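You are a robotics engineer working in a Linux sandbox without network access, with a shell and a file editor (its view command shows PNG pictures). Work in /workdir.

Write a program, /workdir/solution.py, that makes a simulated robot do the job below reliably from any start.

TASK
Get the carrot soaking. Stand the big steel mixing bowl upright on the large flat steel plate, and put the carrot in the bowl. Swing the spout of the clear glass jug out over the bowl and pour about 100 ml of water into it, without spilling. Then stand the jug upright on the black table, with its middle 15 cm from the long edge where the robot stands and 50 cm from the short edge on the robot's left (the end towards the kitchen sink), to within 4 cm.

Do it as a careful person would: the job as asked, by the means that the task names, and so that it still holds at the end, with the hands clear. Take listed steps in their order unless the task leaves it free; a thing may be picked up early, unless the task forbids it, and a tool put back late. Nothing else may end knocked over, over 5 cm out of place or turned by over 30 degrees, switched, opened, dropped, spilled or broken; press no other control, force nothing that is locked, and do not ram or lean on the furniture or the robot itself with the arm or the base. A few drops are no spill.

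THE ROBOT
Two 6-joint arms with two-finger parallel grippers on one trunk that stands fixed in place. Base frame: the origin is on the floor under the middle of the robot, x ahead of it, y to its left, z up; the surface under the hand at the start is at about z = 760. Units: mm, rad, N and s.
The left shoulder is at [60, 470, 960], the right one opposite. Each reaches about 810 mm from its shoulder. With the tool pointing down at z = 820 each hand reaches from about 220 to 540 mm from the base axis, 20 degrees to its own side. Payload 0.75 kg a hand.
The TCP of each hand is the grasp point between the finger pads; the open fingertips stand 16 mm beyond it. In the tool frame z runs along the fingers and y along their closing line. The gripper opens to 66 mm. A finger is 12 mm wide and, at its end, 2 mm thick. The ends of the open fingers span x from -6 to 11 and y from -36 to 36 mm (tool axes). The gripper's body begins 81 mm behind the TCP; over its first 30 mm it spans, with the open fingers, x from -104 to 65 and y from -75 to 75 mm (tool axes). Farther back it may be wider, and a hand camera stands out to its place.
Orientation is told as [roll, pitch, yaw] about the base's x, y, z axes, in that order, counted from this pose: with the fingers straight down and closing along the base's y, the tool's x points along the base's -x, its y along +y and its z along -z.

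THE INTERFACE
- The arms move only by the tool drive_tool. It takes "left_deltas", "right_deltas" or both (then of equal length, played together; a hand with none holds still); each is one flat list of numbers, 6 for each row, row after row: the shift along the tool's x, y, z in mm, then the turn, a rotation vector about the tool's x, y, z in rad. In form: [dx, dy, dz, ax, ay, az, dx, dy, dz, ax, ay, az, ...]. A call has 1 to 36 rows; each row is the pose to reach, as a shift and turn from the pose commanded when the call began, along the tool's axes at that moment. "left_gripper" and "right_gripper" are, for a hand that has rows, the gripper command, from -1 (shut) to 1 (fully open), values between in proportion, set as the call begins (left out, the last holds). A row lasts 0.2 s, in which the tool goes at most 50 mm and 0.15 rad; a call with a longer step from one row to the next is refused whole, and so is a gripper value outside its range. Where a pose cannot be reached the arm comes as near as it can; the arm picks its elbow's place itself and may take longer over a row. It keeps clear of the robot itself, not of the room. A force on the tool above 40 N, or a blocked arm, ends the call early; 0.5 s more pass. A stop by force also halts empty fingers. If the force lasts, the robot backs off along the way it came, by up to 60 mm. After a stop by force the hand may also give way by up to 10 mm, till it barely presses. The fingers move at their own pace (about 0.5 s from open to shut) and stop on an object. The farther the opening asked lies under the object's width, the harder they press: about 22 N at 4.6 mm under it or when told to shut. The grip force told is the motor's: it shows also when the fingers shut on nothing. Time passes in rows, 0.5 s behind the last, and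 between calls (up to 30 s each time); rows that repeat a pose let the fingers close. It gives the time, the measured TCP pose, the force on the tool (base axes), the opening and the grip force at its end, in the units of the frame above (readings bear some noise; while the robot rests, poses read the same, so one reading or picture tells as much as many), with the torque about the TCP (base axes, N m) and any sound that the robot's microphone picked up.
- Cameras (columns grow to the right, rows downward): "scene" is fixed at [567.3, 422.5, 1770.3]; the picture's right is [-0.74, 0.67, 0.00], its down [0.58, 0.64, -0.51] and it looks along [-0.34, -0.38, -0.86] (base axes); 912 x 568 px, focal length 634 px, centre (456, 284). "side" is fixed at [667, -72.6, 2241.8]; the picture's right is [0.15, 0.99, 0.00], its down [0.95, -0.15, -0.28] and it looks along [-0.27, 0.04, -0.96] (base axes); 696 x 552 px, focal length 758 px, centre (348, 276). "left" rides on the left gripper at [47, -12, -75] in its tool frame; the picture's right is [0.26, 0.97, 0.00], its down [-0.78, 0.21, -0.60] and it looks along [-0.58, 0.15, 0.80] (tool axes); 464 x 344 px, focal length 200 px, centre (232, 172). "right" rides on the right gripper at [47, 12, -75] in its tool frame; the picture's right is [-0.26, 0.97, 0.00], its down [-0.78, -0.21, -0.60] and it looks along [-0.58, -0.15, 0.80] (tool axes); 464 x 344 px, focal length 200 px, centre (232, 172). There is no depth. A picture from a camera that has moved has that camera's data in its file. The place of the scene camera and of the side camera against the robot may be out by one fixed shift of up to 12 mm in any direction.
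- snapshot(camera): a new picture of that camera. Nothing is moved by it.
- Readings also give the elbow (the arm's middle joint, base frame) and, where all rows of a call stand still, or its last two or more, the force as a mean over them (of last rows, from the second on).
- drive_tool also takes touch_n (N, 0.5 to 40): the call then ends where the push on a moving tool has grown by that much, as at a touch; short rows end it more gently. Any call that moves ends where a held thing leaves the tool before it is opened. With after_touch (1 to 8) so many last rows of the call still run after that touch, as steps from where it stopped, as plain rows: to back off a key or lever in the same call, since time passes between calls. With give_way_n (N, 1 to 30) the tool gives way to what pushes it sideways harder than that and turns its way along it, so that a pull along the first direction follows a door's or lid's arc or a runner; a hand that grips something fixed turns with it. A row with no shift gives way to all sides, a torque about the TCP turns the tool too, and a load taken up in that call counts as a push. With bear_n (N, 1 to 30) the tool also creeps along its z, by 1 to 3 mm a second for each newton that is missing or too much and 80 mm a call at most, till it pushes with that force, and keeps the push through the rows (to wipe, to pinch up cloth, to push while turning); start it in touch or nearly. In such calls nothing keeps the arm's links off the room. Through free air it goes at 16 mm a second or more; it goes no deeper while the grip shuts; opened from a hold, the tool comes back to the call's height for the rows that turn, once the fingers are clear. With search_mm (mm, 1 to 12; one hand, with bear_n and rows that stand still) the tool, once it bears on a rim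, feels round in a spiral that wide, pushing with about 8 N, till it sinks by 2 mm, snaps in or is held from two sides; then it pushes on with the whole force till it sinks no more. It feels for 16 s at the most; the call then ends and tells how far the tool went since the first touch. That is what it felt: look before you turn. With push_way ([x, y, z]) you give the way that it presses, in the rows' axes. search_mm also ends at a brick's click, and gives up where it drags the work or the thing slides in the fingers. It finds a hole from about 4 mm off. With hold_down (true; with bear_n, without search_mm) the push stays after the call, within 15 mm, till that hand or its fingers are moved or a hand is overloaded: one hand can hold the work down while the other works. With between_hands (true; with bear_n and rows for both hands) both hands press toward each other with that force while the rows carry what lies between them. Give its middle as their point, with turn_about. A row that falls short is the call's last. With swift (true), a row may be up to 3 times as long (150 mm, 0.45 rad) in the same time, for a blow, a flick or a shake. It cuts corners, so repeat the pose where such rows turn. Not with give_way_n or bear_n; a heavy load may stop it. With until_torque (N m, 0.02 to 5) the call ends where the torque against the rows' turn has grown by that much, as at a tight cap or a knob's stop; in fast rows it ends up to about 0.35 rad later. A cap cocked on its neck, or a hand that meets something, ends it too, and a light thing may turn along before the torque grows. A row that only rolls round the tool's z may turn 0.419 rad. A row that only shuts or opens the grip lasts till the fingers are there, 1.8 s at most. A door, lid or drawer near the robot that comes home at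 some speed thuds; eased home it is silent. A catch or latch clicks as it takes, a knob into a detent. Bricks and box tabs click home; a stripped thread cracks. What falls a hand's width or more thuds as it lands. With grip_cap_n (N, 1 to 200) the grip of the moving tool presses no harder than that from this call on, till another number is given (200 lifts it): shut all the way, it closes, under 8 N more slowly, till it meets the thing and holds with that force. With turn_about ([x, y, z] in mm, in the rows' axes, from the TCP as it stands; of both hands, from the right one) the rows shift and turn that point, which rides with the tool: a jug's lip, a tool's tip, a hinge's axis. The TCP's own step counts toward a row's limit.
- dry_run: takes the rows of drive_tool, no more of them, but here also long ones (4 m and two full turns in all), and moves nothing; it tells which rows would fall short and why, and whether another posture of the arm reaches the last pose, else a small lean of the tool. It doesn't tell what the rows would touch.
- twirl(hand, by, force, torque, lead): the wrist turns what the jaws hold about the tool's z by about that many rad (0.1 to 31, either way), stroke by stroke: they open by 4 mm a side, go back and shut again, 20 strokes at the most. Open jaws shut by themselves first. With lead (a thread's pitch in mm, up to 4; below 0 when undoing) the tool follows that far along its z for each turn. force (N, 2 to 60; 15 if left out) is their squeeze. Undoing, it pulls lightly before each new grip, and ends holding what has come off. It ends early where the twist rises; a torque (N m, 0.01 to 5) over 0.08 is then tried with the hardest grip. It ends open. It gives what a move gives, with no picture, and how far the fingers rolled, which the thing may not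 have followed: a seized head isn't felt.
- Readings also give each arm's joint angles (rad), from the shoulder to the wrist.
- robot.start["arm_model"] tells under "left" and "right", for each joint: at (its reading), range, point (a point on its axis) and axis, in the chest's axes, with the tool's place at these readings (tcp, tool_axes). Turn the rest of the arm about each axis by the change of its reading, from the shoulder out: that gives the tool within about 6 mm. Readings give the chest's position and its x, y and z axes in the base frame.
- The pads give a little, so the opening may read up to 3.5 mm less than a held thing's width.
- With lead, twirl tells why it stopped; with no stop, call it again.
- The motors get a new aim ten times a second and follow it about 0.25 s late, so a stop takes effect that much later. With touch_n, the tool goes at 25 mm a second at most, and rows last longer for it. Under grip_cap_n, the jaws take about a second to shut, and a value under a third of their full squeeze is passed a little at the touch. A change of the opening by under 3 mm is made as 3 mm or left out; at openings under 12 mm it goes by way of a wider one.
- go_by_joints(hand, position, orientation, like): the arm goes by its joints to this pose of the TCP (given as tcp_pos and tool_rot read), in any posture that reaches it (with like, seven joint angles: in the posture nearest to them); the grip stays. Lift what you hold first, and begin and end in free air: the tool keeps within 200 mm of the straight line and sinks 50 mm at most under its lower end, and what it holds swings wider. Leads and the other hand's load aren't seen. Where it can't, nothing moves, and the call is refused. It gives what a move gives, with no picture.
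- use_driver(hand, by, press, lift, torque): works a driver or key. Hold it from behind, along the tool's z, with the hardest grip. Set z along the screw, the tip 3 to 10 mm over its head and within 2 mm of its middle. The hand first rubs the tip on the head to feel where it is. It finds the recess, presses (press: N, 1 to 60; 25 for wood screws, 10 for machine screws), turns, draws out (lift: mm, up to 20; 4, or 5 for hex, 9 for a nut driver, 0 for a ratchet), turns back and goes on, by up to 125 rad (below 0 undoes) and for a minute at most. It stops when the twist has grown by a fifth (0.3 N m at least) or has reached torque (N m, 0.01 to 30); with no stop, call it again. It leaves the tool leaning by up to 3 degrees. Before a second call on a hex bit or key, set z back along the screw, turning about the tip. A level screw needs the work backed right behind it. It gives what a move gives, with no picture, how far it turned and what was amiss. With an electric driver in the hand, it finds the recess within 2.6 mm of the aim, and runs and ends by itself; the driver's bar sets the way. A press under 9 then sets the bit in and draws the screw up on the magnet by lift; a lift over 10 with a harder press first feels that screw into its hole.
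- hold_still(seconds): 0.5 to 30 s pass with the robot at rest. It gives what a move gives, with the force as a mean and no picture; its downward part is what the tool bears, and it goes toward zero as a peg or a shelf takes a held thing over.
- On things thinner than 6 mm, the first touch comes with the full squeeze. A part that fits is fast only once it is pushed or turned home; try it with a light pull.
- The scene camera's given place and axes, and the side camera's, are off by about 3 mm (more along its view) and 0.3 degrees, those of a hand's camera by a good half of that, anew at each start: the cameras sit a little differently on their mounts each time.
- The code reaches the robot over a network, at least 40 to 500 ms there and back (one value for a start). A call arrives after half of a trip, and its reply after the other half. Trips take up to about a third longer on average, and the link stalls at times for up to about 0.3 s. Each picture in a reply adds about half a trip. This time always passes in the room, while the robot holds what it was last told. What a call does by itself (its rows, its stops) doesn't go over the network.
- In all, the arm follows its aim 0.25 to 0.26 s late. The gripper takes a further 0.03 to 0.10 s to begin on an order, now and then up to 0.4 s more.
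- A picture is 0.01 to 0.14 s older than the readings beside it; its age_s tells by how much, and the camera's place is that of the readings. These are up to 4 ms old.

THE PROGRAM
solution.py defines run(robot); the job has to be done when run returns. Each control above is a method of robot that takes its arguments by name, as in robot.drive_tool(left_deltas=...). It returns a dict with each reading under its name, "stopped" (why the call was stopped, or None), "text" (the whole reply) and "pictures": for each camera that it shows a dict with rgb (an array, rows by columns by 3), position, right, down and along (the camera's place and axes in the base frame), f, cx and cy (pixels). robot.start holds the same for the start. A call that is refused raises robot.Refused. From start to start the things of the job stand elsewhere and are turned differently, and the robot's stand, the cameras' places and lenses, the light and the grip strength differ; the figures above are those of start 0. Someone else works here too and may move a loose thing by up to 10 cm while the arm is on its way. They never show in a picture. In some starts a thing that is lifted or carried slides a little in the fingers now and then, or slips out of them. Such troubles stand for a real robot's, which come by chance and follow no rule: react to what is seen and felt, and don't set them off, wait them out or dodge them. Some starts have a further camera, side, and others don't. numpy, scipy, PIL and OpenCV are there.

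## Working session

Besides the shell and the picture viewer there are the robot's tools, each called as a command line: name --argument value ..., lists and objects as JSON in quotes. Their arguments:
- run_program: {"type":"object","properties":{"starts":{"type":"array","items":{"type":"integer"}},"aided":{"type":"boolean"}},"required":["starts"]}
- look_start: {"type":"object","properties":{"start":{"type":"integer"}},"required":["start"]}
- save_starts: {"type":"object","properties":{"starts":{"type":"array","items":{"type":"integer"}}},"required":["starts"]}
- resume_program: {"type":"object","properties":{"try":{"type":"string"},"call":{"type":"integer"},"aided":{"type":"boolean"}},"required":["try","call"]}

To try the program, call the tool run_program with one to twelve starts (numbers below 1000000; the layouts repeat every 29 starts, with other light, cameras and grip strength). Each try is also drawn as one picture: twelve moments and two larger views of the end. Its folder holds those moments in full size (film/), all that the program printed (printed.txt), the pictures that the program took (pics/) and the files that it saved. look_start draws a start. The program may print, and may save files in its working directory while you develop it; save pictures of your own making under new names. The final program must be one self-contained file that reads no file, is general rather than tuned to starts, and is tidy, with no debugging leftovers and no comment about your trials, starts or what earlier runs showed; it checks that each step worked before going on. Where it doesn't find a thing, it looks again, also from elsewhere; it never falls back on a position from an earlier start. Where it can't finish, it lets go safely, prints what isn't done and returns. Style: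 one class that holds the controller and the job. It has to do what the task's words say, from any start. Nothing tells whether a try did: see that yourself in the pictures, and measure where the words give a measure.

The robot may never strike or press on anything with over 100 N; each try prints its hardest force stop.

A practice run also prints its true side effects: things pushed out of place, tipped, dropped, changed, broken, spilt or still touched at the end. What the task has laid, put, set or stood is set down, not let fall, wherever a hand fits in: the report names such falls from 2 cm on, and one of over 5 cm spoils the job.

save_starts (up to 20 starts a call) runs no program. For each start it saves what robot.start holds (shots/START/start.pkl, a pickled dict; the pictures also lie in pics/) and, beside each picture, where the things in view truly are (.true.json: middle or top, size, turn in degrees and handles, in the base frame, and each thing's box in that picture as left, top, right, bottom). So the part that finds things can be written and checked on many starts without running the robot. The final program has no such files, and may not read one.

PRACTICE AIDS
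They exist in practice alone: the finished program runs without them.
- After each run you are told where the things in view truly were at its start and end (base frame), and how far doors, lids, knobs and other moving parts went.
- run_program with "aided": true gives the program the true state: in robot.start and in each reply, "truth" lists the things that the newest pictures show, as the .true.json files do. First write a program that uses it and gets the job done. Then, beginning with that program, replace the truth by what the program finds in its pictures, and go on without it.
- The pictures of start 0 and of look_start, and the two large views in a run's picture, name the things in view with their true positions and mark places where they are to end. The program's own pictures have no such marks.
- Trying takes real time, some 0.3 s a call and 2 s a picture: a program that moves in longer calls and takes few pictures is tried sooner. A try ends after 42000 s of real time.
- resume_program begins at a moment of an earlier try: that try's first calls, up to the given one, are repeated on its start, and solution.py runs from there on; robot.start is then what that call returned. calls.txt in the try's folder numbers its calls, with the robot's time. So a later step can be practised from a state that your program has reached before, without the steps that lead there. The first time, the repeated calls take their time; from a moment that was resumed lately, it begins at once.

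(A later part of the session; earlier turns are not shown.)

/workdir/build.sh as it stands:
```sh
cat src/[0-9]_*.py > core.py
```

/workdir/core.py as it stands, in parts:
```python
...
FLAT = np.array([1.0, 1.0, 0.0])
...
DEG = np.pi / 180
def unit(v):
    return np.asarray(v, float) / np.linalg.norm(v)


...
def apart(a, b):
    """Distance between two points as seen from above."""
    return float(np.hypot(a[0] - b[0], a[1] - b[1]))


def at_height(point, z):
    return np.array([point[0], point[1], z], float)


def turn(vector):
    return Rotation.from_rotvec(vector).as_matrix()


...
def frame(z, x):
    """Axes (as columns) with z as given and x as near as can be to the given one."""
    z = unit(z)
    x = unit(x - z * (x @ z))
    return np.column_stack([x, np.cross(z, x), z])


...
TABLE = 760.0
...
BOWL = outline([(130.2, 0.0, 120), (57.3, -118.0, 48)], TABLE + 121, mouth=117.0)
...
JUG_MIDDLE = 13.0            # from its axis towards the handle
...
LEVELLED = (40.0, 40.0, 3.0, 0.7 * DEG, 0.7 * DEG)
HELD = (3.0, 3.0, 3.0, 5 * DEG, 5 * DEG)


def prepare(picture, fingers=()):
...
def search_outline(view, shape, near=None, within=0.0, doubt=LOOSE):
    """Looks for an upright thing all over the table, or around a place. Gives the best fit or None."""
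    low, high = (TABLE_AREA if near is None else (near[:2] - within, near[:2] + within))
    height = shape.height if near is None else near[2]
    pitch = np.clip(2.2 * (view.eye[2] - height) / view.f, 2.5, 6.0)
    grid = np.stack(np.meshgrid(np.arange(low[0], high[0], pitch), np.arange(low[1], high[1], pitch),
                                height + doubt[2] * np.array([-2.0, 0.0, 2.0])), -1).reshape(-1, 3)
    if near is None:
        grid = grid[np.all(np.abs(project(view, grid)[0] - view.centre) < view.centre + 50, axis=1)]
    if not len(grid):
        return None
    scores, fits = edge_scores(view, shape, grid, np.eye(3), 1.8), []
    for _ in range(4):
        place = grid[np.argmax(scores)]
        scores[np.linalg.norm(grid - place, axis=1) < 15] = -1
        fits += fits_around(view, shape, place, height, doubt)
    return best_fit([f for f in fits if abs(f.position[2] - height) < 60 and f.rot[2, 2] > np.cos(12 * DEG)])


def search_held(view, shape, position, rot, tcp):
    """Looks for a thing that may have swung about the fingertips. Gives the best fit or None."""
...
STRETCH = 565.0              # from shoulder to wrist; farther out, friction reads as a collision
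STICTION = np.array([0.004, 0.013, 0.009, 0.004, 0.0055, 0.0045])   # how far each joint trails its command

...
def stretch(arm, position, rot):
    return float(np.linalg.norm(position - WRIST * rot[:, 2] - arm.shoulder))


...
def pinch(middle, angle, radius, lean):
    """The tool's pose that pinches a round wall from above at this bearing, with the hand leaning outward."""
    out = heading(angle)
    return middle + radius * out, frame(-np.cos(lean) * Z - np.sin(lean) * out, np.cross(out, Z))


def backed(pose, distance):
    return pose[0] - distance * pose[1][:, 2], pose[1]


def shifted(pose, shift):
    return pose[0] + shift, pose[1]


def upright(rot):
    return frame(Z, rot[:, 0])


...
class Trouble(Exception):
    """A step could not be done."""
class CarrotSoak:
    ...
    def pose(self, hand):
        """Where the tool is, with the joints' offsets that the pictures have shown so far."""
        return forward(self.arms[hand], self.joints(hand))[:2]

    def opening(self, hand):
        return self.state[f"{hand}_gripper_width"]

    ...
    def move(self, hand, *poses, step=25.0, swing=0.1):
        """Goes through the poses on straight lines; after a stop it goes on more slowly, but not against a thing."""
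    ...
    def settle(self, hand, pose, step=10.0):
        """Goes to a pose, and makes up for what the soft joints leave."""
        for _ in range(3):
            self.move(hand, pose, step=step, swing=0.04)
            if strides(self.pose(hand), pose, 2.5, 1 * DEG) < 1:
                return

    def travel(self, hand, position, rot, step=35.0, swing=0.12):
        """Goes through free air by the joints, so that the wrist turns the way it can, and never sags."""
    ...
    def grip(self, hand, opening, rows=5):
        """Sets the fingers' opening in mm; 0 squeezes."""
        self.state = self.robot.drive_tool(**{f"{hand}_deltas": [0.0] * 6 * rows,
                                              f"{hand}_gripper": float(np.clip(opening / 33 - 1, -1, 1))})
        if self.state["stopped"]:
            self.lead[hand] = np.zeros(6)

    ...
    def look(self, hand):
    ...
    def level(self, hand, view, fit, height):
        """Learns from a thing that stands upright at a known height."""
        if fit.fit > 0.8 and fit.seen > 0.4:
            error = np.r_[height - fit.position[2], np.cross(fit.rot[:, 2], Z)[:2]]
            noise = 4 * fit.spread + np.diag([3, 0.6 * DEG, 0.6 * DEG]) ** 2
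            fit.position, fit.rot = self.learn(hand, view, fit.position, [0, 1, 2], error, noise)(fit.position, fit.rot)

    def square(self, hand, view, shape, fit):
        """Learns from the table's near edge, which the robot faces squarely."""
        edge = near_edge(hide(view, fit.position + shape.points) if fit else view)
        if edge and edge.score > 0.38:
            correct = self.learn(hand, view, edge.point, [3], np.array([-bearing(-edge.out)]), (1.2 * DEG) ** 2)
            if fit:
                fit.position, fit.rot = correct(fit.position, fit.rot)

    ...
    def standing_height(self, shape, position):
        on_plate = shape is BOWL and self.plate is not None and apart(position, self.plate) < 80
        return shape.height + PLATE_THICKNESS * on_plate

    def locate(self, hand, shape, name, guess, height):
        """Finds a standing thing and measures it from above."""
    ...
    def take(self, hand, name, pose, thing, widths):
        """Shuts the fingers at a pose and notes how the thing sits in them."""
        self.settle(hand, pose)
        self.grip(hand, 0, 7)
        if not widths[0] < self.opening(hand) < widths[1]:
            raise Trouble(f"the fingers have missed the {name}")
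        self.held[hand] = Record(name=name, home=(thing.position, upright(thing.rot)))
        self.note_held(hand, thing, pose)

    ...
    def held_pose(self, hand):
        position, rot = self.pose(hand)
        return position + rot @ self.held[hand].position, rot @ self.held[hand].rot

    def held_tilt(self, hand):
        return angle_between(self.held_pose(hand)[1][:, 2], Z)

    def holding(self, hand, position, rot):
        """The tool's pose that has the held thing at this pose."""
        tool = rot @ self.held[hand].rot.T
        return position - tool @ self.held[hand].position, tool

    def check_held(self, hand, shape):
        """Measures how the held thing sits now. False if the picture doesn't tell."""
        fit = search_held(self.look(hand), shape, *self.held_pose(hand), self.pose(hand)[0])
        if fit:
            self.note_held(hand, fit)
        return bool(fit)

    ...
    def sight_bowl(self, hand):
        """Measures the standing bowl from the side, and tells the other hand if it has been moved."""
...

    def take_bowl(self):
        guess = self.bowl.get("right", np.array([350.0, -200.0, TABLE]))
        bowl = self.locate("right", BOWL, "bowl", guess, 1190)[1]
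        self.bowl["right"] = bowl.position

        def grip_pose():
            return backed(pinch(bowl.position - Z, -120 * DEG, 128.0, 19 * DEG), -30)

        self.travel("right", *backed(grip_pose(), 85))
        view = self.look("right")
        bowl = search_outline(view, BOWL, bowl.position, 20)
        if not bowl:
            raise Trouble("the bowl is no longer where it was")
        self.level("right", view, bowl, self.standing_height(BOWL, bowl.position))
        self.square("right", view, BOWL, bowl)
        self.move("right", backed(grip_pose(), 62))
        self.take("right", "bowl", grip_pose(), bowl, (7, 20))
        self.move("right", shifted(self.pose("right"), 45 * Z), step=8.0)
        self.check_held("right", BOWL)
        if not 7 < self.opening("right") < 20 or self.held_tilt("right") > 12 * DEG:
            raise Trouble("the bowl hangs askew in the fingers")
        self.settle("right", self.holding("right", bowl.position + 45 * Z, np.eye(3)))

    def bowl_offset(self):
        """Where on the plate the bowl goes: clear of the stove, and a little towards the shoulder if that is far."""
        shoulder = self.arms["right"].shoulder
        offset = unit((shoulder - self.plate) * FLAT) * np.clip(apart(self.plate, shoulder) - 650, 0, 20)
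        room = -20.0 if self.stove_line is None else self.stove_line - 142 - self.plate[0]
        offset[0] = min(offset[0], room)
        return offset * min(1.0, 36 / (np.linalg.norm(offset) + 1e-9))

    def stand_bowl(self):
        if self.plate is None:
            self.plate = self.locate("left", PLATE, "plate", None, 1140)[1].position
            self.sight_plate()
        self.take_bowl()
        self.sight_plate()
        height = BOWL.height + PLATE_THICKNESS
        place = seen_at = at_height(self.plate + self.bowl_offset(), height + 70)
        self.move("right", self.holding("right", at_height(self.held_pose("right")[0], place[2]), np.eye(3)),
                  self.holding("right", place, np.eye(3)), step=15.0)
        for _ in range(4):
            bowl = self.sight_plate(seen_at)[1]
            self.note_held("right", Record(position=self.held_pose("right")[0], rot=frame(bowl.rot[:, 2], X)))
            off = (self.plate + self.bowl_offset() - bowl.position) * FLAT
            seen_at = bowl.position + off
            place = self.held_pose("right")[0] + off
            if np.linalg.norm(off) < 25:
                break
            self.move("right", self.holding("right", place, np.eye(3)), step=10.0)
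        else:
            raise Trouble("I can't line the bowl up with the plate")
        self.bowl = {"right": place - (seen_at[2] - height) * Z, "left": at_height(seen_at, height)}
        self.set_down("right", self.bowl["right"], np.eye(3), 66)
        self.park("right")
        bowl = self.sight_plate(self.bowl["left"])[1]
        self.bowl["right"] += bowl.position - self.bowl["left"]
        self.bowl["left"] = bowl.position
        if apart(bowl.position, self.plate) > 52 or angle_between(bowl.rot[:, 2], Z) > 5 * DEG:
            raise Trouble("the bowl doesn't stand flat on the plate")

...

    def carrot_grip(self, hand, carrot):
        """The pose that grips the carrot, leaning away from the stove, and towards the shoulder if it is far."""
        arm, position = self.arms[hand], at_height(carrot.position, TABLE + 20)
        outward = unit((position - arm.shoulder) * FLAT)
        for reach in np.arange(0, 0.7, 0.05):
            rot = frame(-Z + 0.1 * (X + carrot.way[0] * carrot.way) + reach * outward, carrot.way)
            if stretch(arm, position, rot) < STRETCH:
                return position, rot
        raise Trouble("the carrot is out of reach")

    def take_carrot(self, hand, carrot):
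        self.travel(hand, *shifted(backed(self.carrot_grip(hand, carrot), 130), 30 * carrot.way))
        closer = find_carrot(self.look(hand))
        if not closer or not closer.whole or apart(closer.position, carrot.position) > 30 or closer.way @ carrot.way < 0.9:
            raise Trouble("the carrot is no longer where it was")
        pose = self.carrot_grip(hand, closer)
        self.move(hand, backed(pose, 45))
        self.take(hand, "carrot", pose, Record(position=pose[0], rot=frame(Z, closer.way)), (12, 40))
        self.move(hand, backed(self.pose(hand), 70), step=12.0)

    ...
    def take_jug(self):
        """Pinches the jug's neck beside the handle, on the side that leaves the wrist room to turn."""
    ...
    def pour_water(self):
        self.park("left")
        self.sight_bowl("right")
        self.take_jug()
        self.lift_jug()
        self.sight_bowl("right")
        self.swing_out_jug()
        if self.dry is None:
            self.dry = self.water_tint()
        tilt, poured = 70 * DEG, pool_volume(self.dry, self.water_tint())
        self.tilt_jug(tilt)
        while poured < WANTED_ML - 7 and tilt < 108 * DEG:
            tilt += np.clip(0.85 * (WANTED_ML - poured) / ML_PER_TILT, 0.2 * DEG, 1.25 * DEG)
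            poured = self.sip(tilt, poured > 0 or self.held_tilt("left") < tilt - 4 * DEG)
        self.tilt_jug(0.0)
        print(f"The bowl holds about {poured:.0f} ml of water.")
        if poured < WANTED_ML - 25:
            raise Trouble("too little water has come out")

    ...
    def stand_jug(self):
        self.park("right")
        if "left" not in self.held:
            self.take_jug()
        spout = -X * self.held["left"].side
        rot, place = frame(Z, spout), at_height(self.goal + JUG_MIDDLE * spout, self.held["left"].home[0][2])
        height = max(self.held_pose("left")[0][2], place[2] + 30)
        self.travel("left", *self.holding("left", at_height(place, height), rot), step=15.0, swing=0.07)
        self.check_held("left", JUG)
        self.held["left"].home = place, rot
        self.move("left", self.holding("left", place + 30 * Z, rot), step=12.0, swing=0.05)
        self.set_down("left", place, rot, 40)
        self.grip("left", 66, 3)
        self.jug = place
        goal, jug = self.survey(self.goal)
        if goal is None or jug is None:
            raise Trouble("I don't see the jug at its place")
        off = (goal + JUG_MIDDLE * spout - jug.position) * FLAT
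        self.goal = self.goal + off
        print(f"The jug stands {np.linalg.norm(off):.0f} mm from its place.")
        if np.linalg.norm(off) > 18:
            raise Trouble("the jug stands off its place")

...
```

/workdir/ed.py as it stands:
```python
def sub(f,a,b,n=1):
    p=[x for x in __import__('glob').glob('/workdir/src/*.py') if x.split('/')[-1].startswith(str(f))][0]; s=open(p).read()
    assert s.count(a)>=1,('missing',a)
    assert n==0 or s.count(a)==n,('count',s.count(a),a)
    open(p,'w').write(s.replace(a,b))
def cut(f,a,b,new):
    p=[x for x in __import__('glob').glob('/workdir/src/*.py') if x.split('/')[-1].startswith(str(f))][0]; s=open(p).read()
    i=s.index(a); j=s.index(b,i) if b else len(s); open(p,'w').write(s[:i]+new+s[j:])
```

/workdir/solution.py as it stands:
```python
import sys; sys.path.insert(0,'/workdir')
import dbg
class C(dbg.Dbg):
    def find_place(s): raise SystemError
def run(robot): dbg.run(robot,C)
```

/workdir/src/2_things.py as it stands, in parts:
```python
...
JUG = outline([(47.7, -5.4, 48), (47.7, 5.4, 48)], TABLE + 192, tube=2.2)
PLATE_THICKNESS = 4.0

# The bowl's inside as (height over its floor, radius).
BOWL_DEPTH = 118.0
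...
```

View /workdir/v/m.png

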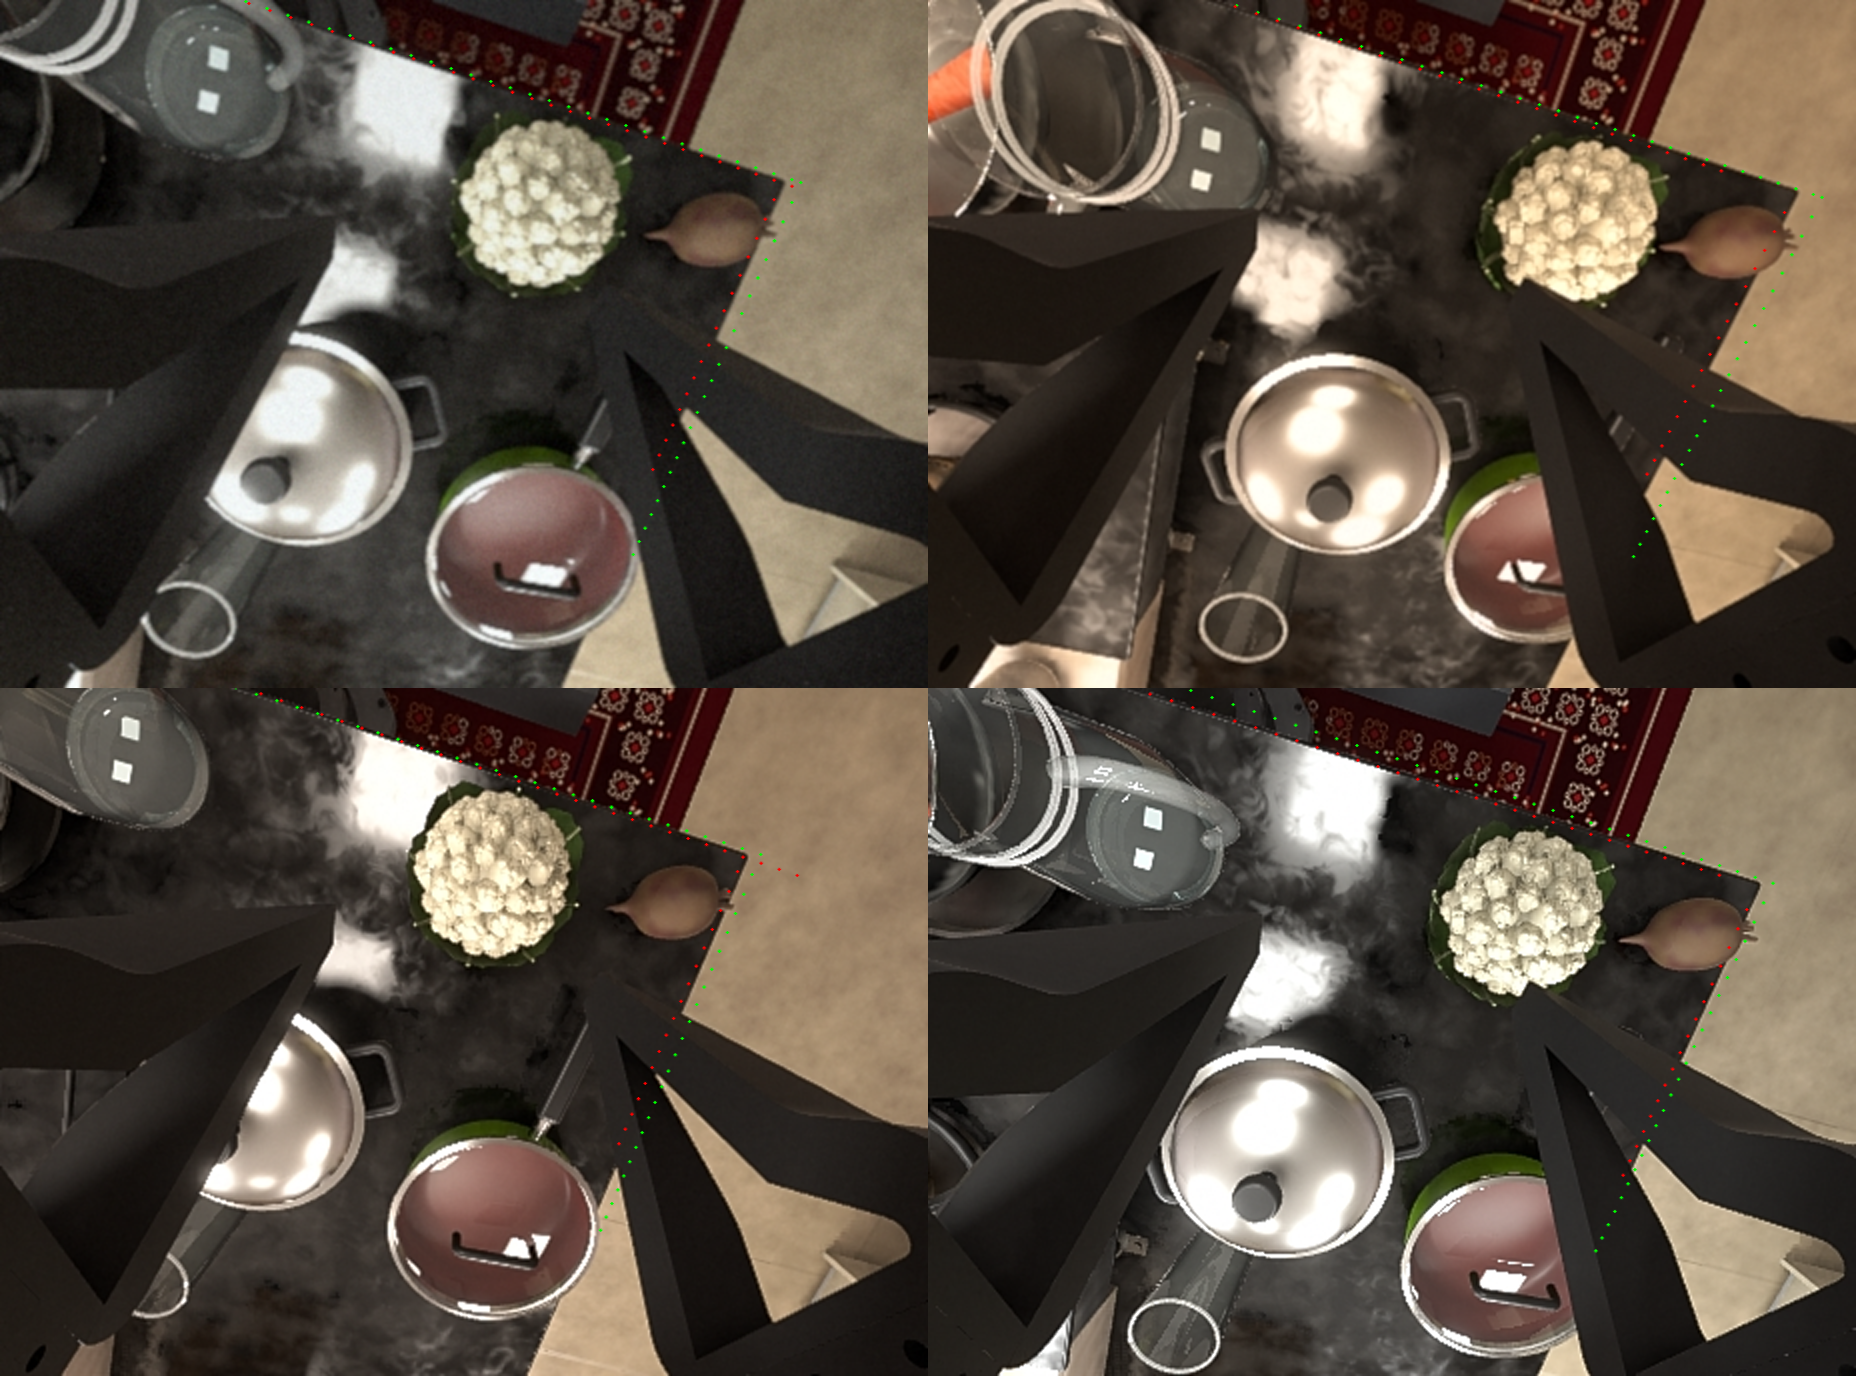

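```bash
cd /workdir; cat > e8.py <<'E'
from ed import *
sub('4','''STICTION =''','''FOLDED = 215.0               # nearer than that, the arm meets itself
STICTION =''')
sub('3','''    return best


def near_edge''','''    if best:
        best.point += best.out * EDGE_BLUR * np.linalg.norm(best.point - view.eye) / view.f
    return best


def near_edge''')
sub('3','''HELD = (3.0, 3.0, 3.0, 5 * DEG, 5 * DEG)
''','''HELD = (3.0, 3.0, 3.0, 5 * DEG, 5 * DEG)
EDGE_BLUR = 2.0              # pixels by which the bright floor spreads over the dark table's edge
''')
sub('5','''        self.settle(hand, pose)
        self.grip(hand, 0, 7)
''','''        self.settle(hand, pose)
        if np.linalg.norm(self.pose(hand)[0] - pose[0]) > 15:
            raise Trouble(f"the {hand} hand doesn't get to the {name}")
        self.grip(hand, 0, 7)
''')
cut('6','''    def take_bowl(self):''','''    def bowl_offset''','''    def take_bowl(self):
        """Pinches the bowl's wall on the side of the shoulder, or farther round where that would fold the arm up."""
        guess = self.bowl.get("right", np.array([350.0, -200.0, TABLE]))
        bowl = self.locate("right", BOWL, "bowl", guess, 1190)[1]
        self.bowl["right"] = bowl.position

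        def grip_pose(twist):
            return backed(pinch(bowl.position - Z, twist - 120 * DEG, 128.0, 19 * DEG), -30)

        twist = min(np.arange(0, 60, 5) * DEG, key=lambda t: -min(FOLDED, stretch(self.arms["right"], *grip_pose(t))))
        self.travel("right", *backed(grip_pose(twist), 85))
        view = self.look("right")
        bowl = search_outline(view, BOWL, bowl.position, 20)
        if not bowl:
            raise Trouble("the bowl is no longer where it was")
        self.level("right", view, bowl, self.standing_height(BOWL, bowl.position))
        self.square("right", view, BOWL, bowl)
        bowl.rot = bowl.rot @ turn(twist * Z)
        self.move("right", backed(grip_pose(twist), 62))
        self.take("right", "bowl", grip_pose(twist), bowl, (7, 20))
        self.move("right", shifted(self.pose("right"), 45 * Z), step=8.0)
        self.check_held("right", BOWL)
        if not 7 < self.opening("right") < 20 or self.held_tilt("right") > 12 * DEG:
            raise Trouble("the bowl hangs askew in the fingers")
        self.settle("right", self.holding("right", bowl.position + 45 * Z, upright(bowl.rot)))

''')
sub('6','''        self.move("right", self.holding("right", at_height(self.held_pose("right")[0], place[2]), np.eye(3)),
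                  self.holding("right", place, np.eye(3)), step=15.0)
''','''        position, rot = self.held_pose("right")
        self.move("right", self.holding("right", at_height(position, place[2]), upright(rot)),
                  self.holding("right", place, np.eye(3)), step=15.0)
''')
cut('6','''    def carrot_grip(''','''    def take_carrot''','''    def carrot_grip(self, hand, carrot):
        """The pose that grips the carrot, leaning away from the stove, and as much as the arm's reach asks for."""
        arm, position = self.arms[hand], at_height(carrot.position, TABLE + 18)
        outward = unit((position - arm.shoulder) * FLAT)
        for reach in sorted(np.arange(-0.5, 0.7, 0.05), key=abs):
            rot = frame(-Z + 0.1 * (X + carrot.way[0] * carrot.way) + reach * outward, carrot.way)
            if FOLDED < stretch(arm, position, rot) < STRETCH:
                return position + 25 * abs(rot[2, 1]) * Z, rot
        raise Trouble("the carrot is out of reach")

''')
sub('6','''        self.sight_bowl("right")
        self.take_jug()
''','''        self.sight_bowl("right")
        if apart(self.bowl["left"], self.plate) > ON_PLATE:
            self.stand_bowl()
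            raise Trouble("the bowl had been moved")
        self.take_jug()
''')
sub('6','''apart(bowl.position, self.plate) > 52 or''','''apart(bowl.position, self.plate) > ON_PLATE or''')
sub('2','''PLATE_THICKNESS = 4.0
''','''PLATE_THICKNESS = 4.0
ON_PLATE = 52.0              # how far off the plate's middle the bowl still stands flat
''')
sub('6','''        if goal is None or jug is None:
            raise Trouble("I don't see the jug at its place")
        off = (goal + JUG_MIDDLE * spout - jug.position) * FLAT
''','''        if jug is None:
            raise Trouble("I don't see the jug at its place")
        off = ((self.goal if goal is None else goal) + JUG_MIDDLE * spout - jug.position) * FLAT
''')
E
python e8.py; sh build.sh; python -c "import core"; printf "import sys; sys.path.insert(0,'/workdir')\nfrom dbg import run\n" > solution.py
```

```text
(no output)
```

run_program --starts '[48,53,63,41,49,52]' --aided true

```text
start 48: the program ran to its end; ended at 498 s after 263 calls; force stops 15, the hardest at 46 N; side effects: none; picture: runs/033_start48/film.png
truly, at the start (base frame, mm): steel mixing bowl middle [317.0, -272.0, 822.0], turned 2.0 degrees; large steel plate middle [374.0, 25.0, 772.0], turned 94.0 degrees; carrot middle [366.0, -491.0, 776.0], turned 134.0 degrees; glass jug middle [386.0, 235.0, 873.0], turned -180.0 degrees; black glass table top [350.0, -150.0, 760.0], turned 90.0 degrees; small burner knob middle [510.0, 113.0, 843.0], turned to 0.0 degrees (shut 0.0, open 160.0); big burner knob middle [510.0, -247.0, 843.0], turned to 0.0 degrees (shut 0.0, open 160.0); banana leaf middle [659.0, -247.0, 950.0], its own corners [[721.0, -349.0, 954.0], [702.0, -136.0, 955.0], [598.0, -145.0, 959.0],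 [616.0, -358.0, 958.0]], 100% lying open; white plate middle [685.0, -247.0, 944.0], turned 90.0 degrees
truly, at the end (base frame, mm): steel mixing bowl middle [381.0, 22.0, 826.0], turned -18.0 degrees; large steel plate middle [375.0, 22.0, 772.0], turned 94.0 degrees; carrot middle [378.0, 45.0, 805.0], turned -119.0 degrees; glass jug middle [377.0, 301.0, 873.0], turned 176.0 degrees; black glass table top [350.0, -150.0, 760.0], turned 90.0 degrees; idli pot lid middle [578.0, 420.0, 909.0], turned 90.0 degrees; cauliflower middle [330.0, 565.0, 826.0], turned 90.0 degrees; idli pot middle [578.0, 420.0, 821.0], turned 118.0 degrees; batter tub middle [555.0, -525.0, 813.0], turned 90.0 degrees; beetroot middle [300.0, 730.0, 793.0], turned 110.0 degrees; big burner knob middle [510.0, -247.0, 843.0], turned to 0.0 degrees (shut 0.0, open 160.0)
truly, parts that move: small burner knob turns from 0 (shut) to 160 (open) degrees: 0 at the start, 0 to 0 on the way, 0 at the end; big burner knob turns from 0 (shut) to 160 (open) degrees: 0 at the start, 0 to 0 on the way, 0 at the end
Trying to pour the water: the left arm is held up on its way.
Trying to pour the water: the left arm is held up on its way.
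Trying to pour the water: the left hand is held up: stopped in row 2 (left hand): the force on the tool passed its limit at 44 N (the readings are from after th
Trying to pour the water: the left arm is held up on its way.
The bowl holds about 104 ml of water.
The jug stands 7 mm from its place.
Done.

start 53: the program ran to its end; ended at 288 s after 147 calls; force stops 0; side effects: none; picture: runs/033_start53/film.png
truly, at the start (base frame, mm): steel mixing bowl middle [320.0, -269.0, 822.0], turned 180.0 degrees; large steel plate middle [399.0, 35.0, 772.0], turned -175.0 degrees; carrot middle [341.0, -497.0, 776.0], turned -10.0 degrees; glass jug middle [317.0, 282.0, 873.0], turned -86.0 degrees; black glass table top [350.0, -150.0, 760.0], turned 90.0 degrees; small burner knob middle [510.0, 113.0, 843.0], turned to 0.0 degrees (shut 0.0, open 160.0); big burner knob middle [510.0, -247.0, 843.0], turned to 0.0 degrees (shut 0.0, open 160.0); banana leaf middle [659.0, -247.0, 950.0], its own corners [[721.0, -349.0, 954.0], [702.0, -136.0, 955.0], [598.0, -145.0, 959.0], [616.0, -358.0, 958.0]], 100% lying open; white plate middle [685.0, -247.0, 944.0], turned 90.0 degrees
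truly, at the end (base frame, mm): steel mixing bowl middle [380.0, 42.0, 826.0], turned 169.0 degrees; large steel plate middle [399.0, 35.0, 772.0], turned -175.0 degrees; carrot middle [389.0, 58.0, 809.0], turned -121.0 degrees; glass jug middle [358.0, 301.0, 873.0], turned 6.0 degrees; black glass table top [350.0, -150.0, 760.0], turned 90.0 degrees; idli pot lid middle [578.0, 420.0, 909.0], turned 90.0 degrees; cauliflower middle [330.0, 565.0, 826.0], turned 90.0 degrees; idli pot middle [578.0, 420.0, 821.0], turned 118.0 degrees; beetroot middle [300.0, 730.0, 793.0], turned 110.0 degrees; batter tub middle [555.0, -525.0, 813.0], turned 90.0 degrees; big burner knob middle [510.0, -247.0, 843.0], turned to 0.0 degrees (shut 0.0, open 160.0); glass pan lid middle [670.0, 672.0, 854.0], turned 95.0 degrees
truly, parts that move: small burner knob turns from 0 (shut) to 160 (open) degrees: 0 at the start, 0 to 0 on the way, 0 at the end; big burner knob turns from 0 (shut) to 160 (open) degrees: 0 at the start, 0 to 0 on the way, 0 at the end
The bowl holds about 109 ml of water.
The jug stands 11 mm from its place.
Done.

start 63: the program ran to its end; ended at 241 s after 138 calls; force stops 0; side effects: none; picture: runs/033_start63/film.png
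truly, at the start (base frame, mm): steel mixing bowl middle [360.0, -200.0, 822.0], turned 90.0 degrees; large steel plate middle [337.0, 77.0, 772.0], turned -88.0 degrees; carrot middle [263.0, -440.0, 776.0], turned 123.0 degrees; glass jug middle [386.0, 285.0, 873.0], turned -180.0 degrees; black glass table top [350.0, -100.0, 760.0], turned 90.0 degrees; big burner knob middle [510.0, -197.0, 843.0], turned to 0.0 degrees (shut 0.0, open 160.0); small burner knob middle [510.0, 163.0, 843.0], turned to 0.0 degrees (shut 0.0, open 160.0); banana leaf middle [659.0, -197.0, 950.0], its own corners [[721.0, -299.0, 954.0], [702.0, -86.0, 955.0], [598.0, -95.0, 959.0], [616.0, -308.0, 958.0]], 100% lying open; white plate middle [685.0, -197.0, 944.0], turned 90.0 degrees
truly, at the end (base frame, mm): steel mixing bowl middle [338.0, 80.0, 826.0], turned 91.0 degrees; large steel plate middle [337.0, 77.0, 772.0], turned -88.0 degrees; carrot middle [337.0, 102.0, 809.0], turned -118.0 degrees; glass jug middle [384.0, 361.0, 873.0], turned -173.0 degrees; black glass table top [350.0, -100.0, 760.0], turned 90.0 degrees; idli pot lid middle [578.0, 470.0, 909.0], turned 90.0 degrees; cauliflower middle [330.0, 615.0, 826.0], turned 90.0 degrees; idli pot middle [578.0, 470.0, 821.0], turned 118.0 degrees; batter tub middle [555.0, -475.0, 813.0], turned 90.0 degrees; beetroot middle [300.0, 780.0, 793.0], turned 110.0 degrees; glass pan lid middle [670.0, 722.0, 854.0], turned 95.0 degrees; green pan middle [589.0, 731.0, 797.0], turned 174.0 degrees
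truly, parts that move: big burner knob turns from 0 (shut) to 160 (open) degrees: 0 at the start, 0 to 0 on the way, 0 at the end; small burner knob turns from 0 (shut) to 160 (open) degrees: 0 at the start, 0 to 0 on the way, 0 at the end
The bowl holds about 105 ml of water.
The jug stands 2 mm from its place.
Done.

start 41: the program ran to its end; ended at 296 s after 144 calls; force stops 0; side effects: none; picture: runs/033_start41/film.png
truly, at the start (base frame, mm): steel mixing bowl middle [357.0, -208.0, 822.0], turned 91.0 degrees; large steel plate middle [370.0, 70.0, 772.0], turned 90.0 degrees; carrot middle [282.0, -433.0, 776.0], turned 50.0 degrees; glass jug middle [386.0, 285.0, 873.0], turned -180.0 degrees; black glass table top [350.0, -100.0, 760.0], turned 90.0 degrees; big burner knob middle [510.0, -197.0, 843.0], turned to 0.0 degrees (shut 0.0, open 160.0); banana leaf middle [659.0, -197.0, 950.0], its own corners [[721.0, -299.0, 954.0], [702.0, -86.0, 955.0], [598.0, -95.0, 959.0], [616.0, -308.0, 958.0]], 100% lying open; small burner knob middle [510.0, 163.0, 843.0], turned to 0.0 degrees (shut 0.0, open 160.0); white plate middle [685.0, -197.0, 944.0], turned 90.0 degrees; steel spoon middle [734.0, -272.0, 953.0], turned 92.0 degrees; batter tub middle [555.0, -475.0, 813.0], turned 90.0 degrees
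truly, at the end (base frame, mm): steel mixing bowl middle [369.0, 78.0, 826.0], turned 97.0 degrees; large steel plate middle [372.0, 72.0, 772.0], turned 90.0 degrees; carrot middle [380.0, 93.0, 808.0], turned -120.0 degrees; glass jug middle [379.0, 360.0, 873.0], turned 177.0 degrees; black glass table top [350.0, -100.0, 760.0], turned 90.0 degrees; idli pot lid middle [578.0, 470.0, 909.0], turned 90.0 degrees; cauliflower middle [330.0, 615.0, 826.0], turned 90.0 degrees; idli pot middle [578.0, 470.0, 821.0], turned 118.0 degrees; batter tub middle [555.0, -475.0, 813.0], turned 90.0 degrees; beetroot middle [300.0, 780.0, 793.0], turned 110.0 degrees; glass pan lid middle [670.0, 722.0, 854.0], turned 95.0 degrees; green pan middle [589.0, 731.0, 797.0], turned 174.0 degrees
truly, parts that move: big burner knob turns from 0 (shut) to 160 (open) degrees: 0 at the start, 0 to 0 on the way, 0 at the end; small burner knob turns from 0 (shut) to 160 (open) degrees: 0 at the start, 0 to 0 on the way, 0 at the end
The bowl holds about 99 ml of water.
The jug stands 2 mm from its place.
Done.

start 49: the program ran to its end; ended at 338 s after 137 calls; force stops 7, the hardest at 70 N; side effects: none; picture: runs/033_start49/film.png
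truly, at the start (base frame, mm): steel mixing bowl middle [348.0, -209.0, 822.0], turned 174.0 degrees; large steel plate middle [413.0, 84.0, 772.0], turned -2.0 degrees; carrot middle [293.0, -449.0, 776.0], turned -41.0 degrees; glass jug middle [386.0, 285.0, 873.0], turned -180.0 degrees; black glass table top [350.0, -100.0, 760.0], turned 90.0 degrees; small burner knob middle [510.0, 163.0, 843.0], turned to 0.0 degrees (shut 0.0, open 160.0); big burner knob middle [510.0, -197.0, 843.0], turned to 0.0 degrees (shut 0.0, open 160.0); banana leaf middle [659.0, -197.0, 950.0], its own corners [[721.0, -299.0, 954.0], [702.0, -86.0, 955.0], [598.0, -95.0, 959.0], [616.0, -308.0, 958.0]], 100% lying open; white plate middle [685.0, -197.0, 944.0], turned 90.0 degrees
truly, at the end (base frame, mm): steel mixing bowl middle [382.0, 86.0, 826.0], turned 170.0 degrees; large steel plate middle [415.0, 86.0, 772.0], turned -2.0 degrees; carrot middle [294.0, -446.0, 776.0], turned -40.0 degrees; glass jug middle [386.0, 285.0, 873.0], turned -180.0 degrees; black glass table top [350.0, -100.0, 760.0], turned 90.0 degrees; cauliflower middle [330.0, 615.0, 826.0], turned 90.0 degrees; idli pot lid middle [578.0, 470.0, 909.0], turned 90.0 degrees; batter tub middle [555.0, -475.0, 813.0], turned 90.0 degrees; idli pot middle [578.0, 470.0, 821.0], turned 118.0 degrees
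truly, parts that move: small burner knob turns from 0 (shut) to 160 (open) degrees: 0 at the start, 0 to 0 on the way, 0 at the end; big burner knob turns from 0 (shut) to 160 (open) degrees: 0 at the start, 0 to 0 on the way, 0 at the end
Trying to stand the bowl on the plate: the fingers have missed the bowl.
Trying to put the carrot in the bowl: the fingers have missed the carrot.
Trying to put the carrot in the bowl: the fingers have missed the carrot.
Trying to put the carrot in the bowl: the fingers have missed the carrot.
Trying to put the carrot in the bowl: the fingers have missed the carrot.
Trying to put the carrot in the bowl: the fingers have missed the carrot.
Trying to put the carrot in the bowl: the fingers have missed the carrot.
Not done: put the carrot in the bowl, find the jug's place, pour the water, stand the jug at its place.

start 52: the program ran to its end; ended at 251 s after 137 calls; force stops 0; side effects: none; picture: runs/033_start52/film.png
truly, at the start (base frame, mm): steel mixing bowl middle [360.0, -200.0, 822.0], turned 90.0 degrees; large steel plate middle [370.0, 70.0, 772.0], turned 90.0 degrees; carrot middle [294.0, -426.0, 776.0], turned 122.0 degrees; glass jug middle [386.0, 285.0, 873.0], turned -180.0 degrees; black glass table top [350.0, -100.0, 760.0], turned 90.0 degrees; small burner knob middle [510.0, 163.0, 843.0], turned to 0.0 degrees (shut 0.0, open 160.0); big burner knob middle [510.0, -197.0, 843.0], turned to 0.0 degrees (shut 0.0, open 160.0); banana leaf middle [659.0, -197.0, 950.0], its own corners [[721.0, -299.0, 954.0], [702.0, -86.0, 955.0], [598.0, -95.0, 959.0], [616.0, -308.0, 958.0]], 100% lying open
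truly, at the end (base frame, mm): steel mixing bowl middle [371.0, 75.0, 826.0], turned 96.0 degrees; large steel plate middle [370.0, 71.0, 772.0], turned 90.0 degrees; carrot middle [382.0, 90.0, 808.0], turned -121.0 degrees; glass jug middle [379.0, 355.0, 873.0], turned 176.0 degrees; black glass table top [350.0, -100.0, 760.0], turned 90.0 degrees; cauliflower middle [330.0, 615.0, 826.0], turned 90.0 degrees; idli pot lid middle [578.0, 470.0, 909.0], turned 90.0 degrees; idli pot middle [578.0, 470.0, 821.0], turned 118.0 degrees; beetroot middle [300.0, 780.0, 793.0], turned 110.0 degrees; batter tub middle [555.0, -475.0, 813.0], turned 90.0 degrees; glass pan lid middle [670.0, 722.0, 854.0], turned 95.0 degrees; green pan middle [589.0, 731.0, 797.0], turned 174.0 degrees
truly, parts that move: small burner knob turns from 0 (shut) to 160 (open) degrees: 0 at the start, 0 to 0 on the way, 0 at the end; big burner knob turns from 0 (shut) to 160 (open) degrees: 0 at the start, 0 to 0 on the way, 0 at the end
The bowl holds about 94 ml of water.
The jug stands 8 mm from its place.
Done.
```

```bash
cd /workdir; cut -c1-230 runs/033_start49/dbg.txt | head -40; echo; grep -v '^tilt' runs/033_start48/dbg.txt | cut -c1-200 | sed -n 12,60p
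```

```text
[4 4s] locate plate [400.   72.  782.3] 0.89/0.88 plate [413, 84, 772] y-2 t0 z760
[6 13s] plate [402.1  86.1 782. ] 0.90/0.89 plate [413, 84, 772] y-2 t0 z760 stove 511
[8 16s] locate bowl [ 343.7 -207.3  881.5] 0.96/0.74 bowl [348, -209, 822] y174 t0 z760
[13 28s] take bowl right err [-0.3  0.9 -1.5] w 0.0 F 25.5 [ 347.8 -214.8  880.4] 1 bowl [355, -136, 822] y174 t0 z760
Trying to stand the bowl on the plate: the fingers have missed the bowl.
[22 49s] locate bowl [ 357.2 -140.5  879.8] 0.95/0.74 bowl [355, -136, 822] y174 t0 z760
[29 63s] take bowl right err [0.4 0.8 4.1] w 11.2 F 32.8 [ 353.5 -144.4  882.3] 0 bowl [359, -136, 826] y172 t1 z760
[31 65s] held True [ -5.8 121.3  11.6] [ -0.8  18.4 -54.2] tilt 0.9 [ 358.4 -147.8  924.7] bowl [359, -139, 865] y172 t0 z802
[35 76s] plate [403.5  86.5 782. ] 0.92/0.98 plate [413, 84, 772] y-2 t0 z760 stove 514
[37 81s] plate [406.6  85.8 782. ] 0.87/0.36 plate [413, 84, 772] y-2 t0 z760 stove 514 bowl [368.   91.6 951.5] t1.5 bowl [375, 90, 888] y171 t2 z820
[46 99s] plate [406.6  85.8 782. ] None plate [415, 86, 772] y-2 t0 z760 stove 514 bowl [375.3  87.  890.6] t0.2 bowl [382, 86, 826] y170 t0 z764
[55 114s] STOP drive_tool stopped in row 1 (right hand): the force on the tool passed its limit at 70 N  [-1.0, -0.3, 0.1] [-1.0, 3.8, 1.6]
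[55 115s] take carrot right err [-4.  -0.3  1. ] w 57.5 F 0.1 [ 314.7 -463.2  779.7] -42 carrot [295, -446, 776] y-40 t14 z757
Trying to put the carrot in the bowl: the fingers have missed the carrot.
[63 141s] sight_bowl left [374.6  89.  889.1] 0.95/0.86 bowl [382, 86, 826] y170 t0 z764 carrot [292, -449, 776] y-40 t0 z760
[70 154s] STOP drive_tool stopped in row 1 (right hand): the force on the tool passed its limit at 66 N  [-0.2, 1.1, 0.0] [-0.4, 4.6, -0.4]
[70 155s] take carrot right err [-2.5 -2.4  1.3] w 56.1 F 0.0 [ 314.5 -463.4  779.6] -40 carrot [292, -450, 776] y-41 t2 z760
Trying to put the carrot in the bowl: the fingers have missed the carrot.
[78 182s] sight_bowl left [374.3  89.3 888.1] 0.95/0.88 bowl [382, 86, 826] y170 t0 z764 carrot [291, -451, 776] y-41 t0 z760
[84 193s] STOP drive_tool stopped in row 5 (right hand): the force on the tool passed its limit at 40 N  [-0.2, 0.9, -0.8] [-3.0, 0.5, 1.2]
[86 196s] STOP drive_tool stopped in row 1 (right hand): the force on the tool passed its limit at 64 N  [-0.6, 0.9, 0.5] [-3.5, 4.0, -1.9]
[86 197s] take carrot right err [-2.3 -0.5  1. ] w 50.7 F 0.1 [ 313.4 -465.   779.6] -41 carrot [292, -450, 776] y-40 t15 z756
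Trying to put the carrot in the bowl: the fingers have missed the carrot.
[94 224s] sight_bowl left [374.6  89.7 887.6] 0.94/0.91 bowl [382, 86, 826] y170 t0 z764 carrot [294, -447, 776] y-40 t0 z760
[101 236s] STOP drive_tool stopped in row 1 (right hand): the force on the tool passed its limit at 64 N  [-0.1, 1.0, -1.3] [-2.0, 3.0, -0.7]
[101 238s] take carrot right err [-1.2 -0.1  1.1] w 55.8 F 0.0 [ 315.6 -460.6  779.6] -40 carrot [299, -440, 776] y-39 t19 z756
Trying to put the carrot in the bowl: the fingers have missed the carrot.
[109 264s] sight_bowl left [374.6  89.9 887.5] 0.95/0.90 bowl [382, 86, 826] y170 t0 z764 carrot [296, -444, 776] y-39 t0 z760
[116 277s] STOP drive_tool stopped in row 1 (right hand): the force on the tool passed its limit at 68 N  [-0.1, 1.8, -0.2] [-9.6, 2.7, 16.1]
[116 278s] take carrot right err [-1.2 -0.   1.1] w 57.1 F 0.4 [ 317.6 -457.1  779.6] -40 carrot [298, -441, 776] y-40 t22 z755
Trying to put the carrot in the bowl: the fingers have missed the carrot.
[124 305s] sight_bowl left [374.9  89.9 887.2] 0.94/0.87 bowl [382, 86, 826] y170 t0 z764 carrot [294, -446, 776] y-40 t0 z760
[131 318s] STOP drive_tool stopped in row 1 (right hand): the force on the tool passed its limit at 62 N  [0.3, 1.1, -1.3] [-1.3, 5.0, -1.8]
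[131 319s] take carrot right err [-2.5  0.3  1. ] w 51.3 F 0.1 [ 316.5 -459.3  779.6] -40 carrot [294, -446, 776] y-40 t0 z760
Trying to put the carrot in the bowl: the fingers have missed the carrot.
Not done: put the carrot in the bowl, find the jug's place, pour the water, stand the jug at its place.

[55 100s] survey [364.2 307.1 760. ] [370. 320. 760.] None None jug [386, 235, 873] y-180 t0 z760
[58 110s] sight_bowl right [376.5  44.1 885. ] 0.89/0.83 bowl [378, 39, 826] y-16 t0 z764 carrot [378, 60, 808] y-119 t23 z763
[60 113s] locate jug [358.8 236.6 954.5] 0.86/1.00 jug [386, 235, 873] y-180 t0 z760
[71 140s] take jug left err [ 0.5 -0.  -1.1] w 3.5 F 32.8 [357.6 239.7 956.7] -180 jug [383, 234, 873] y-173 t1 z759
[72 140s] held True [ 4.3 44.4 -8.8] [ -0.5   2.7 -57.2] tilt 1.2 [356.5 235.4 957.3] jug [383, 234, 873] y-173 t1 z759
[74 142s] held True [ 4.6 45.  -9. ] [ -0.3   2.5 -57.2] tilt 2.8 [355.3 235.3 976. ] jug [381, 235, 892] y-173 t2 z775
[76 146s] sight_bowl right [376.   44.4 885.6] 0.91/0.82 bowl [378, 39, 826] y-16 t0 z764 carrot [378, 60, 808] y-119 t23 z763
[77 146s] STOP drive_tool stopped in row 17 (left hand): the force on the tool passed its limit at 40 N  [7.5, -6.6, 1.7] [-1.3, -0.5, 0.9]
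[78 151s] STOP drive_tool stopped in row 2 (left hand): the force on the tool passed its limit at 40 N  [6.5, -4.2, 1.6] [0.1, -0.5, -0.4]
[79 152s] STOP drive_tool stopped in row 3 (left hand): the force on the tool passed its limit at 40 N  [4.3, -4.3, 1.0] [-0.3, -0.9, 0.3]
Trying to pour the water: the left arm is held up on its way.
[94 189s] sight_bowl right [376.7  44.2 885.6] 0.90/0.80 bowl [378, 39, 826] y-16 t0 z764 carrot [378, 60, 808] y-119 t23 z763
[96 192s] locate jug [360.7 231.7 954.2] 0.93/1.00 jug [387, 233, 873] y-173 t0 z760
[103 204s] take jug left err [ 0.6 -0.2 -1.2] w 3.1 F 32.4 [359.  233.6 956.4] -173 jug [385, 231, 873] y-167 t0 z760
[104 204s] held True [ 3.7 45.3 -8.3] [  0.1   2.9 -57.2] tilt 1.1 [358.  230.3 956.5] jug [385, 231, 873] y-167 t0 z760
[106 207s] held True [ 3.9 45.  -8.5] [  0.2   3.1 -57.2] tilt 2.5 [357.8 230.1 976.8] jug [382, 233, 893] y-166 t2 z776
[108 211s] sight_bowl right [377.3  42.1 885.4] 0.90/0.81 bowl [378, 36, 826] y-17 t0 z764 carrot [377, 58, 806] y-118 t37 z761
[109 211s] STOP drive_tool stopped in row 19 (left hand): the force on the tool passed its limit at 40 N  [10.0, -8.6, 2.6] [-1.1, 4.7, 2.3]
[110 216s] STOP drive_tool stopped in row 3 (left hand): the force on the tool passed its limit at 40 N  [5.3, -4.0, -0.2] [-0.4, 6.2, 1.9]
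[111 217s] STOP drive_tool stopped in row 3 (left hand): the force on the tool passed its limit at 40 N  [6.1, -5.7, 1.4] [-1.1, 5.2, 1.5]
Trying to pour the water: the left arm is held up on its way.
[114 226s] STOP drive_tool stopped in row 4 (left hand): the force on the tool passed its limit at 40 N  [-1.7, 2.0, -1.2] [-1.5, 3.7, 2.2]
[117 231s] STOP drive_tool stopped in row 2 (left hand): the force on the tool passed its limit at 44 N  [8.0, -4.5, 2.3] [-0.1, 2.9, 1.7]
Trying to pour the water: the left hand is held up: stopped in row 2 (left hand): the force on the tool passed its limit at 44 N (the readings are from after the stop); the commanded pose is now the m
[122 236s] STOP drive_tool stopped in row 7 (left hand): the force on the tool passed its limit at 46 N  [-1.6, 2.3, -1.7] [0.0, 4.4, 2.2]
[135 264s] sight_bowl right [377.9  35.1 885.2] 0.89/0.80 bowl [379, 29, 826] y-16 t0 z764 carrot [377, 51, 805] y-117 t42 z760
[137 268s] locate jug [357.7 227.8 954. ] 0.95/1.00 jug [384, 232, 873] y-166 t0 z760
[144 280s] take jug left err [ 0.3 -0.1 -0.7] w 3.1 F 32.8 [356.2 229.4 956. ] -166 jug [381, 230, 873] y-159 t0 z760
[145 280s] held True [ 3.8 45.1 -8.3] [  0.5   2.8 -57.2] tilt 1.0 [355.5 226.  956.5] jug [381, 230, 873] y-159 t0 z760
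[147 282s] held True [ 3.5 45.3 -8. ] [  0.4   2.7 -57.2] tilt 2.7 [355.  225.8 975.4] jug [379, 231, 892] y-159 t2 z776
[149 287s] sight_bowl right [377.9  35.  885.4] 0.88/0.80 bowl [379, 29, 826] y-16 t0 z764 carrot [377, 51, 805] y-117 t42 z760
[150 287s] STOP drive_tool stopped in row 19 (left hand): the force on the tool passed its limit at 40 N  [4.5, -4.8, 1.1] [-1.1, 4.8, 1.8]
[151 292s] STOP drive_tool stopped in row 3 (left hand): the force on the tool passed its limit at 40 N  [7.9, -7.5, 1.4] [-1.0, 4.4, 1.5]
[152 293s] STOP drive_tool stopped in row 5 (left hand): the force on the tool passed its limit at 40 N  [5.1, -4.7, 1.6] [-0.5, 3.4, 1.3]
Trying to pour the water: the left arm is held up on its way.
[169 333s] sight_bowl right [378.6  30.6 885.1] 0.88/0.80 bowl [380, 25, 826] y-17 t0 z764 carrot [377, 47, 805] y-118 t43 z760
[171 337s] locate jug [363.6 217.5 953.6] 0.91/1.00 jug [388, 225, 873] y-158 t0 z760
[178 350s] take jug left err [ 0.4  0.1 -0.1] w 3.1 F 33.0 [361.1 219.2 955.1] -158 jug [385, 223, 873] y-151 t0 z759
[179 350s] held True [ 5.  46.2 -8. ] [  2.    2.6 -57.2] tilt 2.4 [359.6 214.4 955.8] jug [385, 223, 873] y-151 t0 z759
[181 352s] held True [ 4.7 45.8 -8.3] [  1.    2.6 -57.2] tilt 3.3 [359.5 215.8 974.7] jug [383, 226, 892] y-151 t2 z775
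[183 356s] sight_bowl right [379.   27.9 885.2] 0.88/0.80 bowl [381, 22, 826] y-18 t0 z764 carrot [379, 45, 805] y-119 t44 z760
[184 356s] STOP drive_tool stopped in row 24 (left hand): the force on the tool passed its limit at 40 N  [7.4, -6.0, 1.3] [0.1, 0.0, 0.4]
[185 362s] STOP drive_tool stopped in row 4 (left hand): the force on the tool passed its limit at 40 N  [4.1, -4.3, 1.0] [-0.6, 6.6, 2.0]
[189 369s] held True [ 2.4 42.2 -5.6] [ -1.8   4.  -57.1] tilt 29.3 [ 412.3  134.1 1139.4] jug [416, 71, 1078] y113 t29 z926
[191 373s] held True [ 2.2 42.9 -7.1] [ -2.9  -2.2 -57.2] tilt 48.1 [ 435.1   43.2 1089.2] jug [446, -37, 1054] y127 t49 z899
The bowl holds about 104 ml of water.
[252 476s] STOP drive_tool stopped in row 3 (left hand): the force on the tool passed its limit at 40 N  [-11.6, 8.7, -15.2] [-3.2, 1.6, -4.2]
[254 483s] held True [ 3.4 43.7  3.1] [ -6.8   6.1 -56.6] tilt 8.3 [ 354.4  307.1 1129.5] jug [382, 291, 1048] y177 t8 z923
[263 498s] survey [368.2 309.8 760. ] [370. 320. 760.] [352.8 303.4 953.3] 0.98/1.00 jug [377, 301, 873] y176 t0 z760
```

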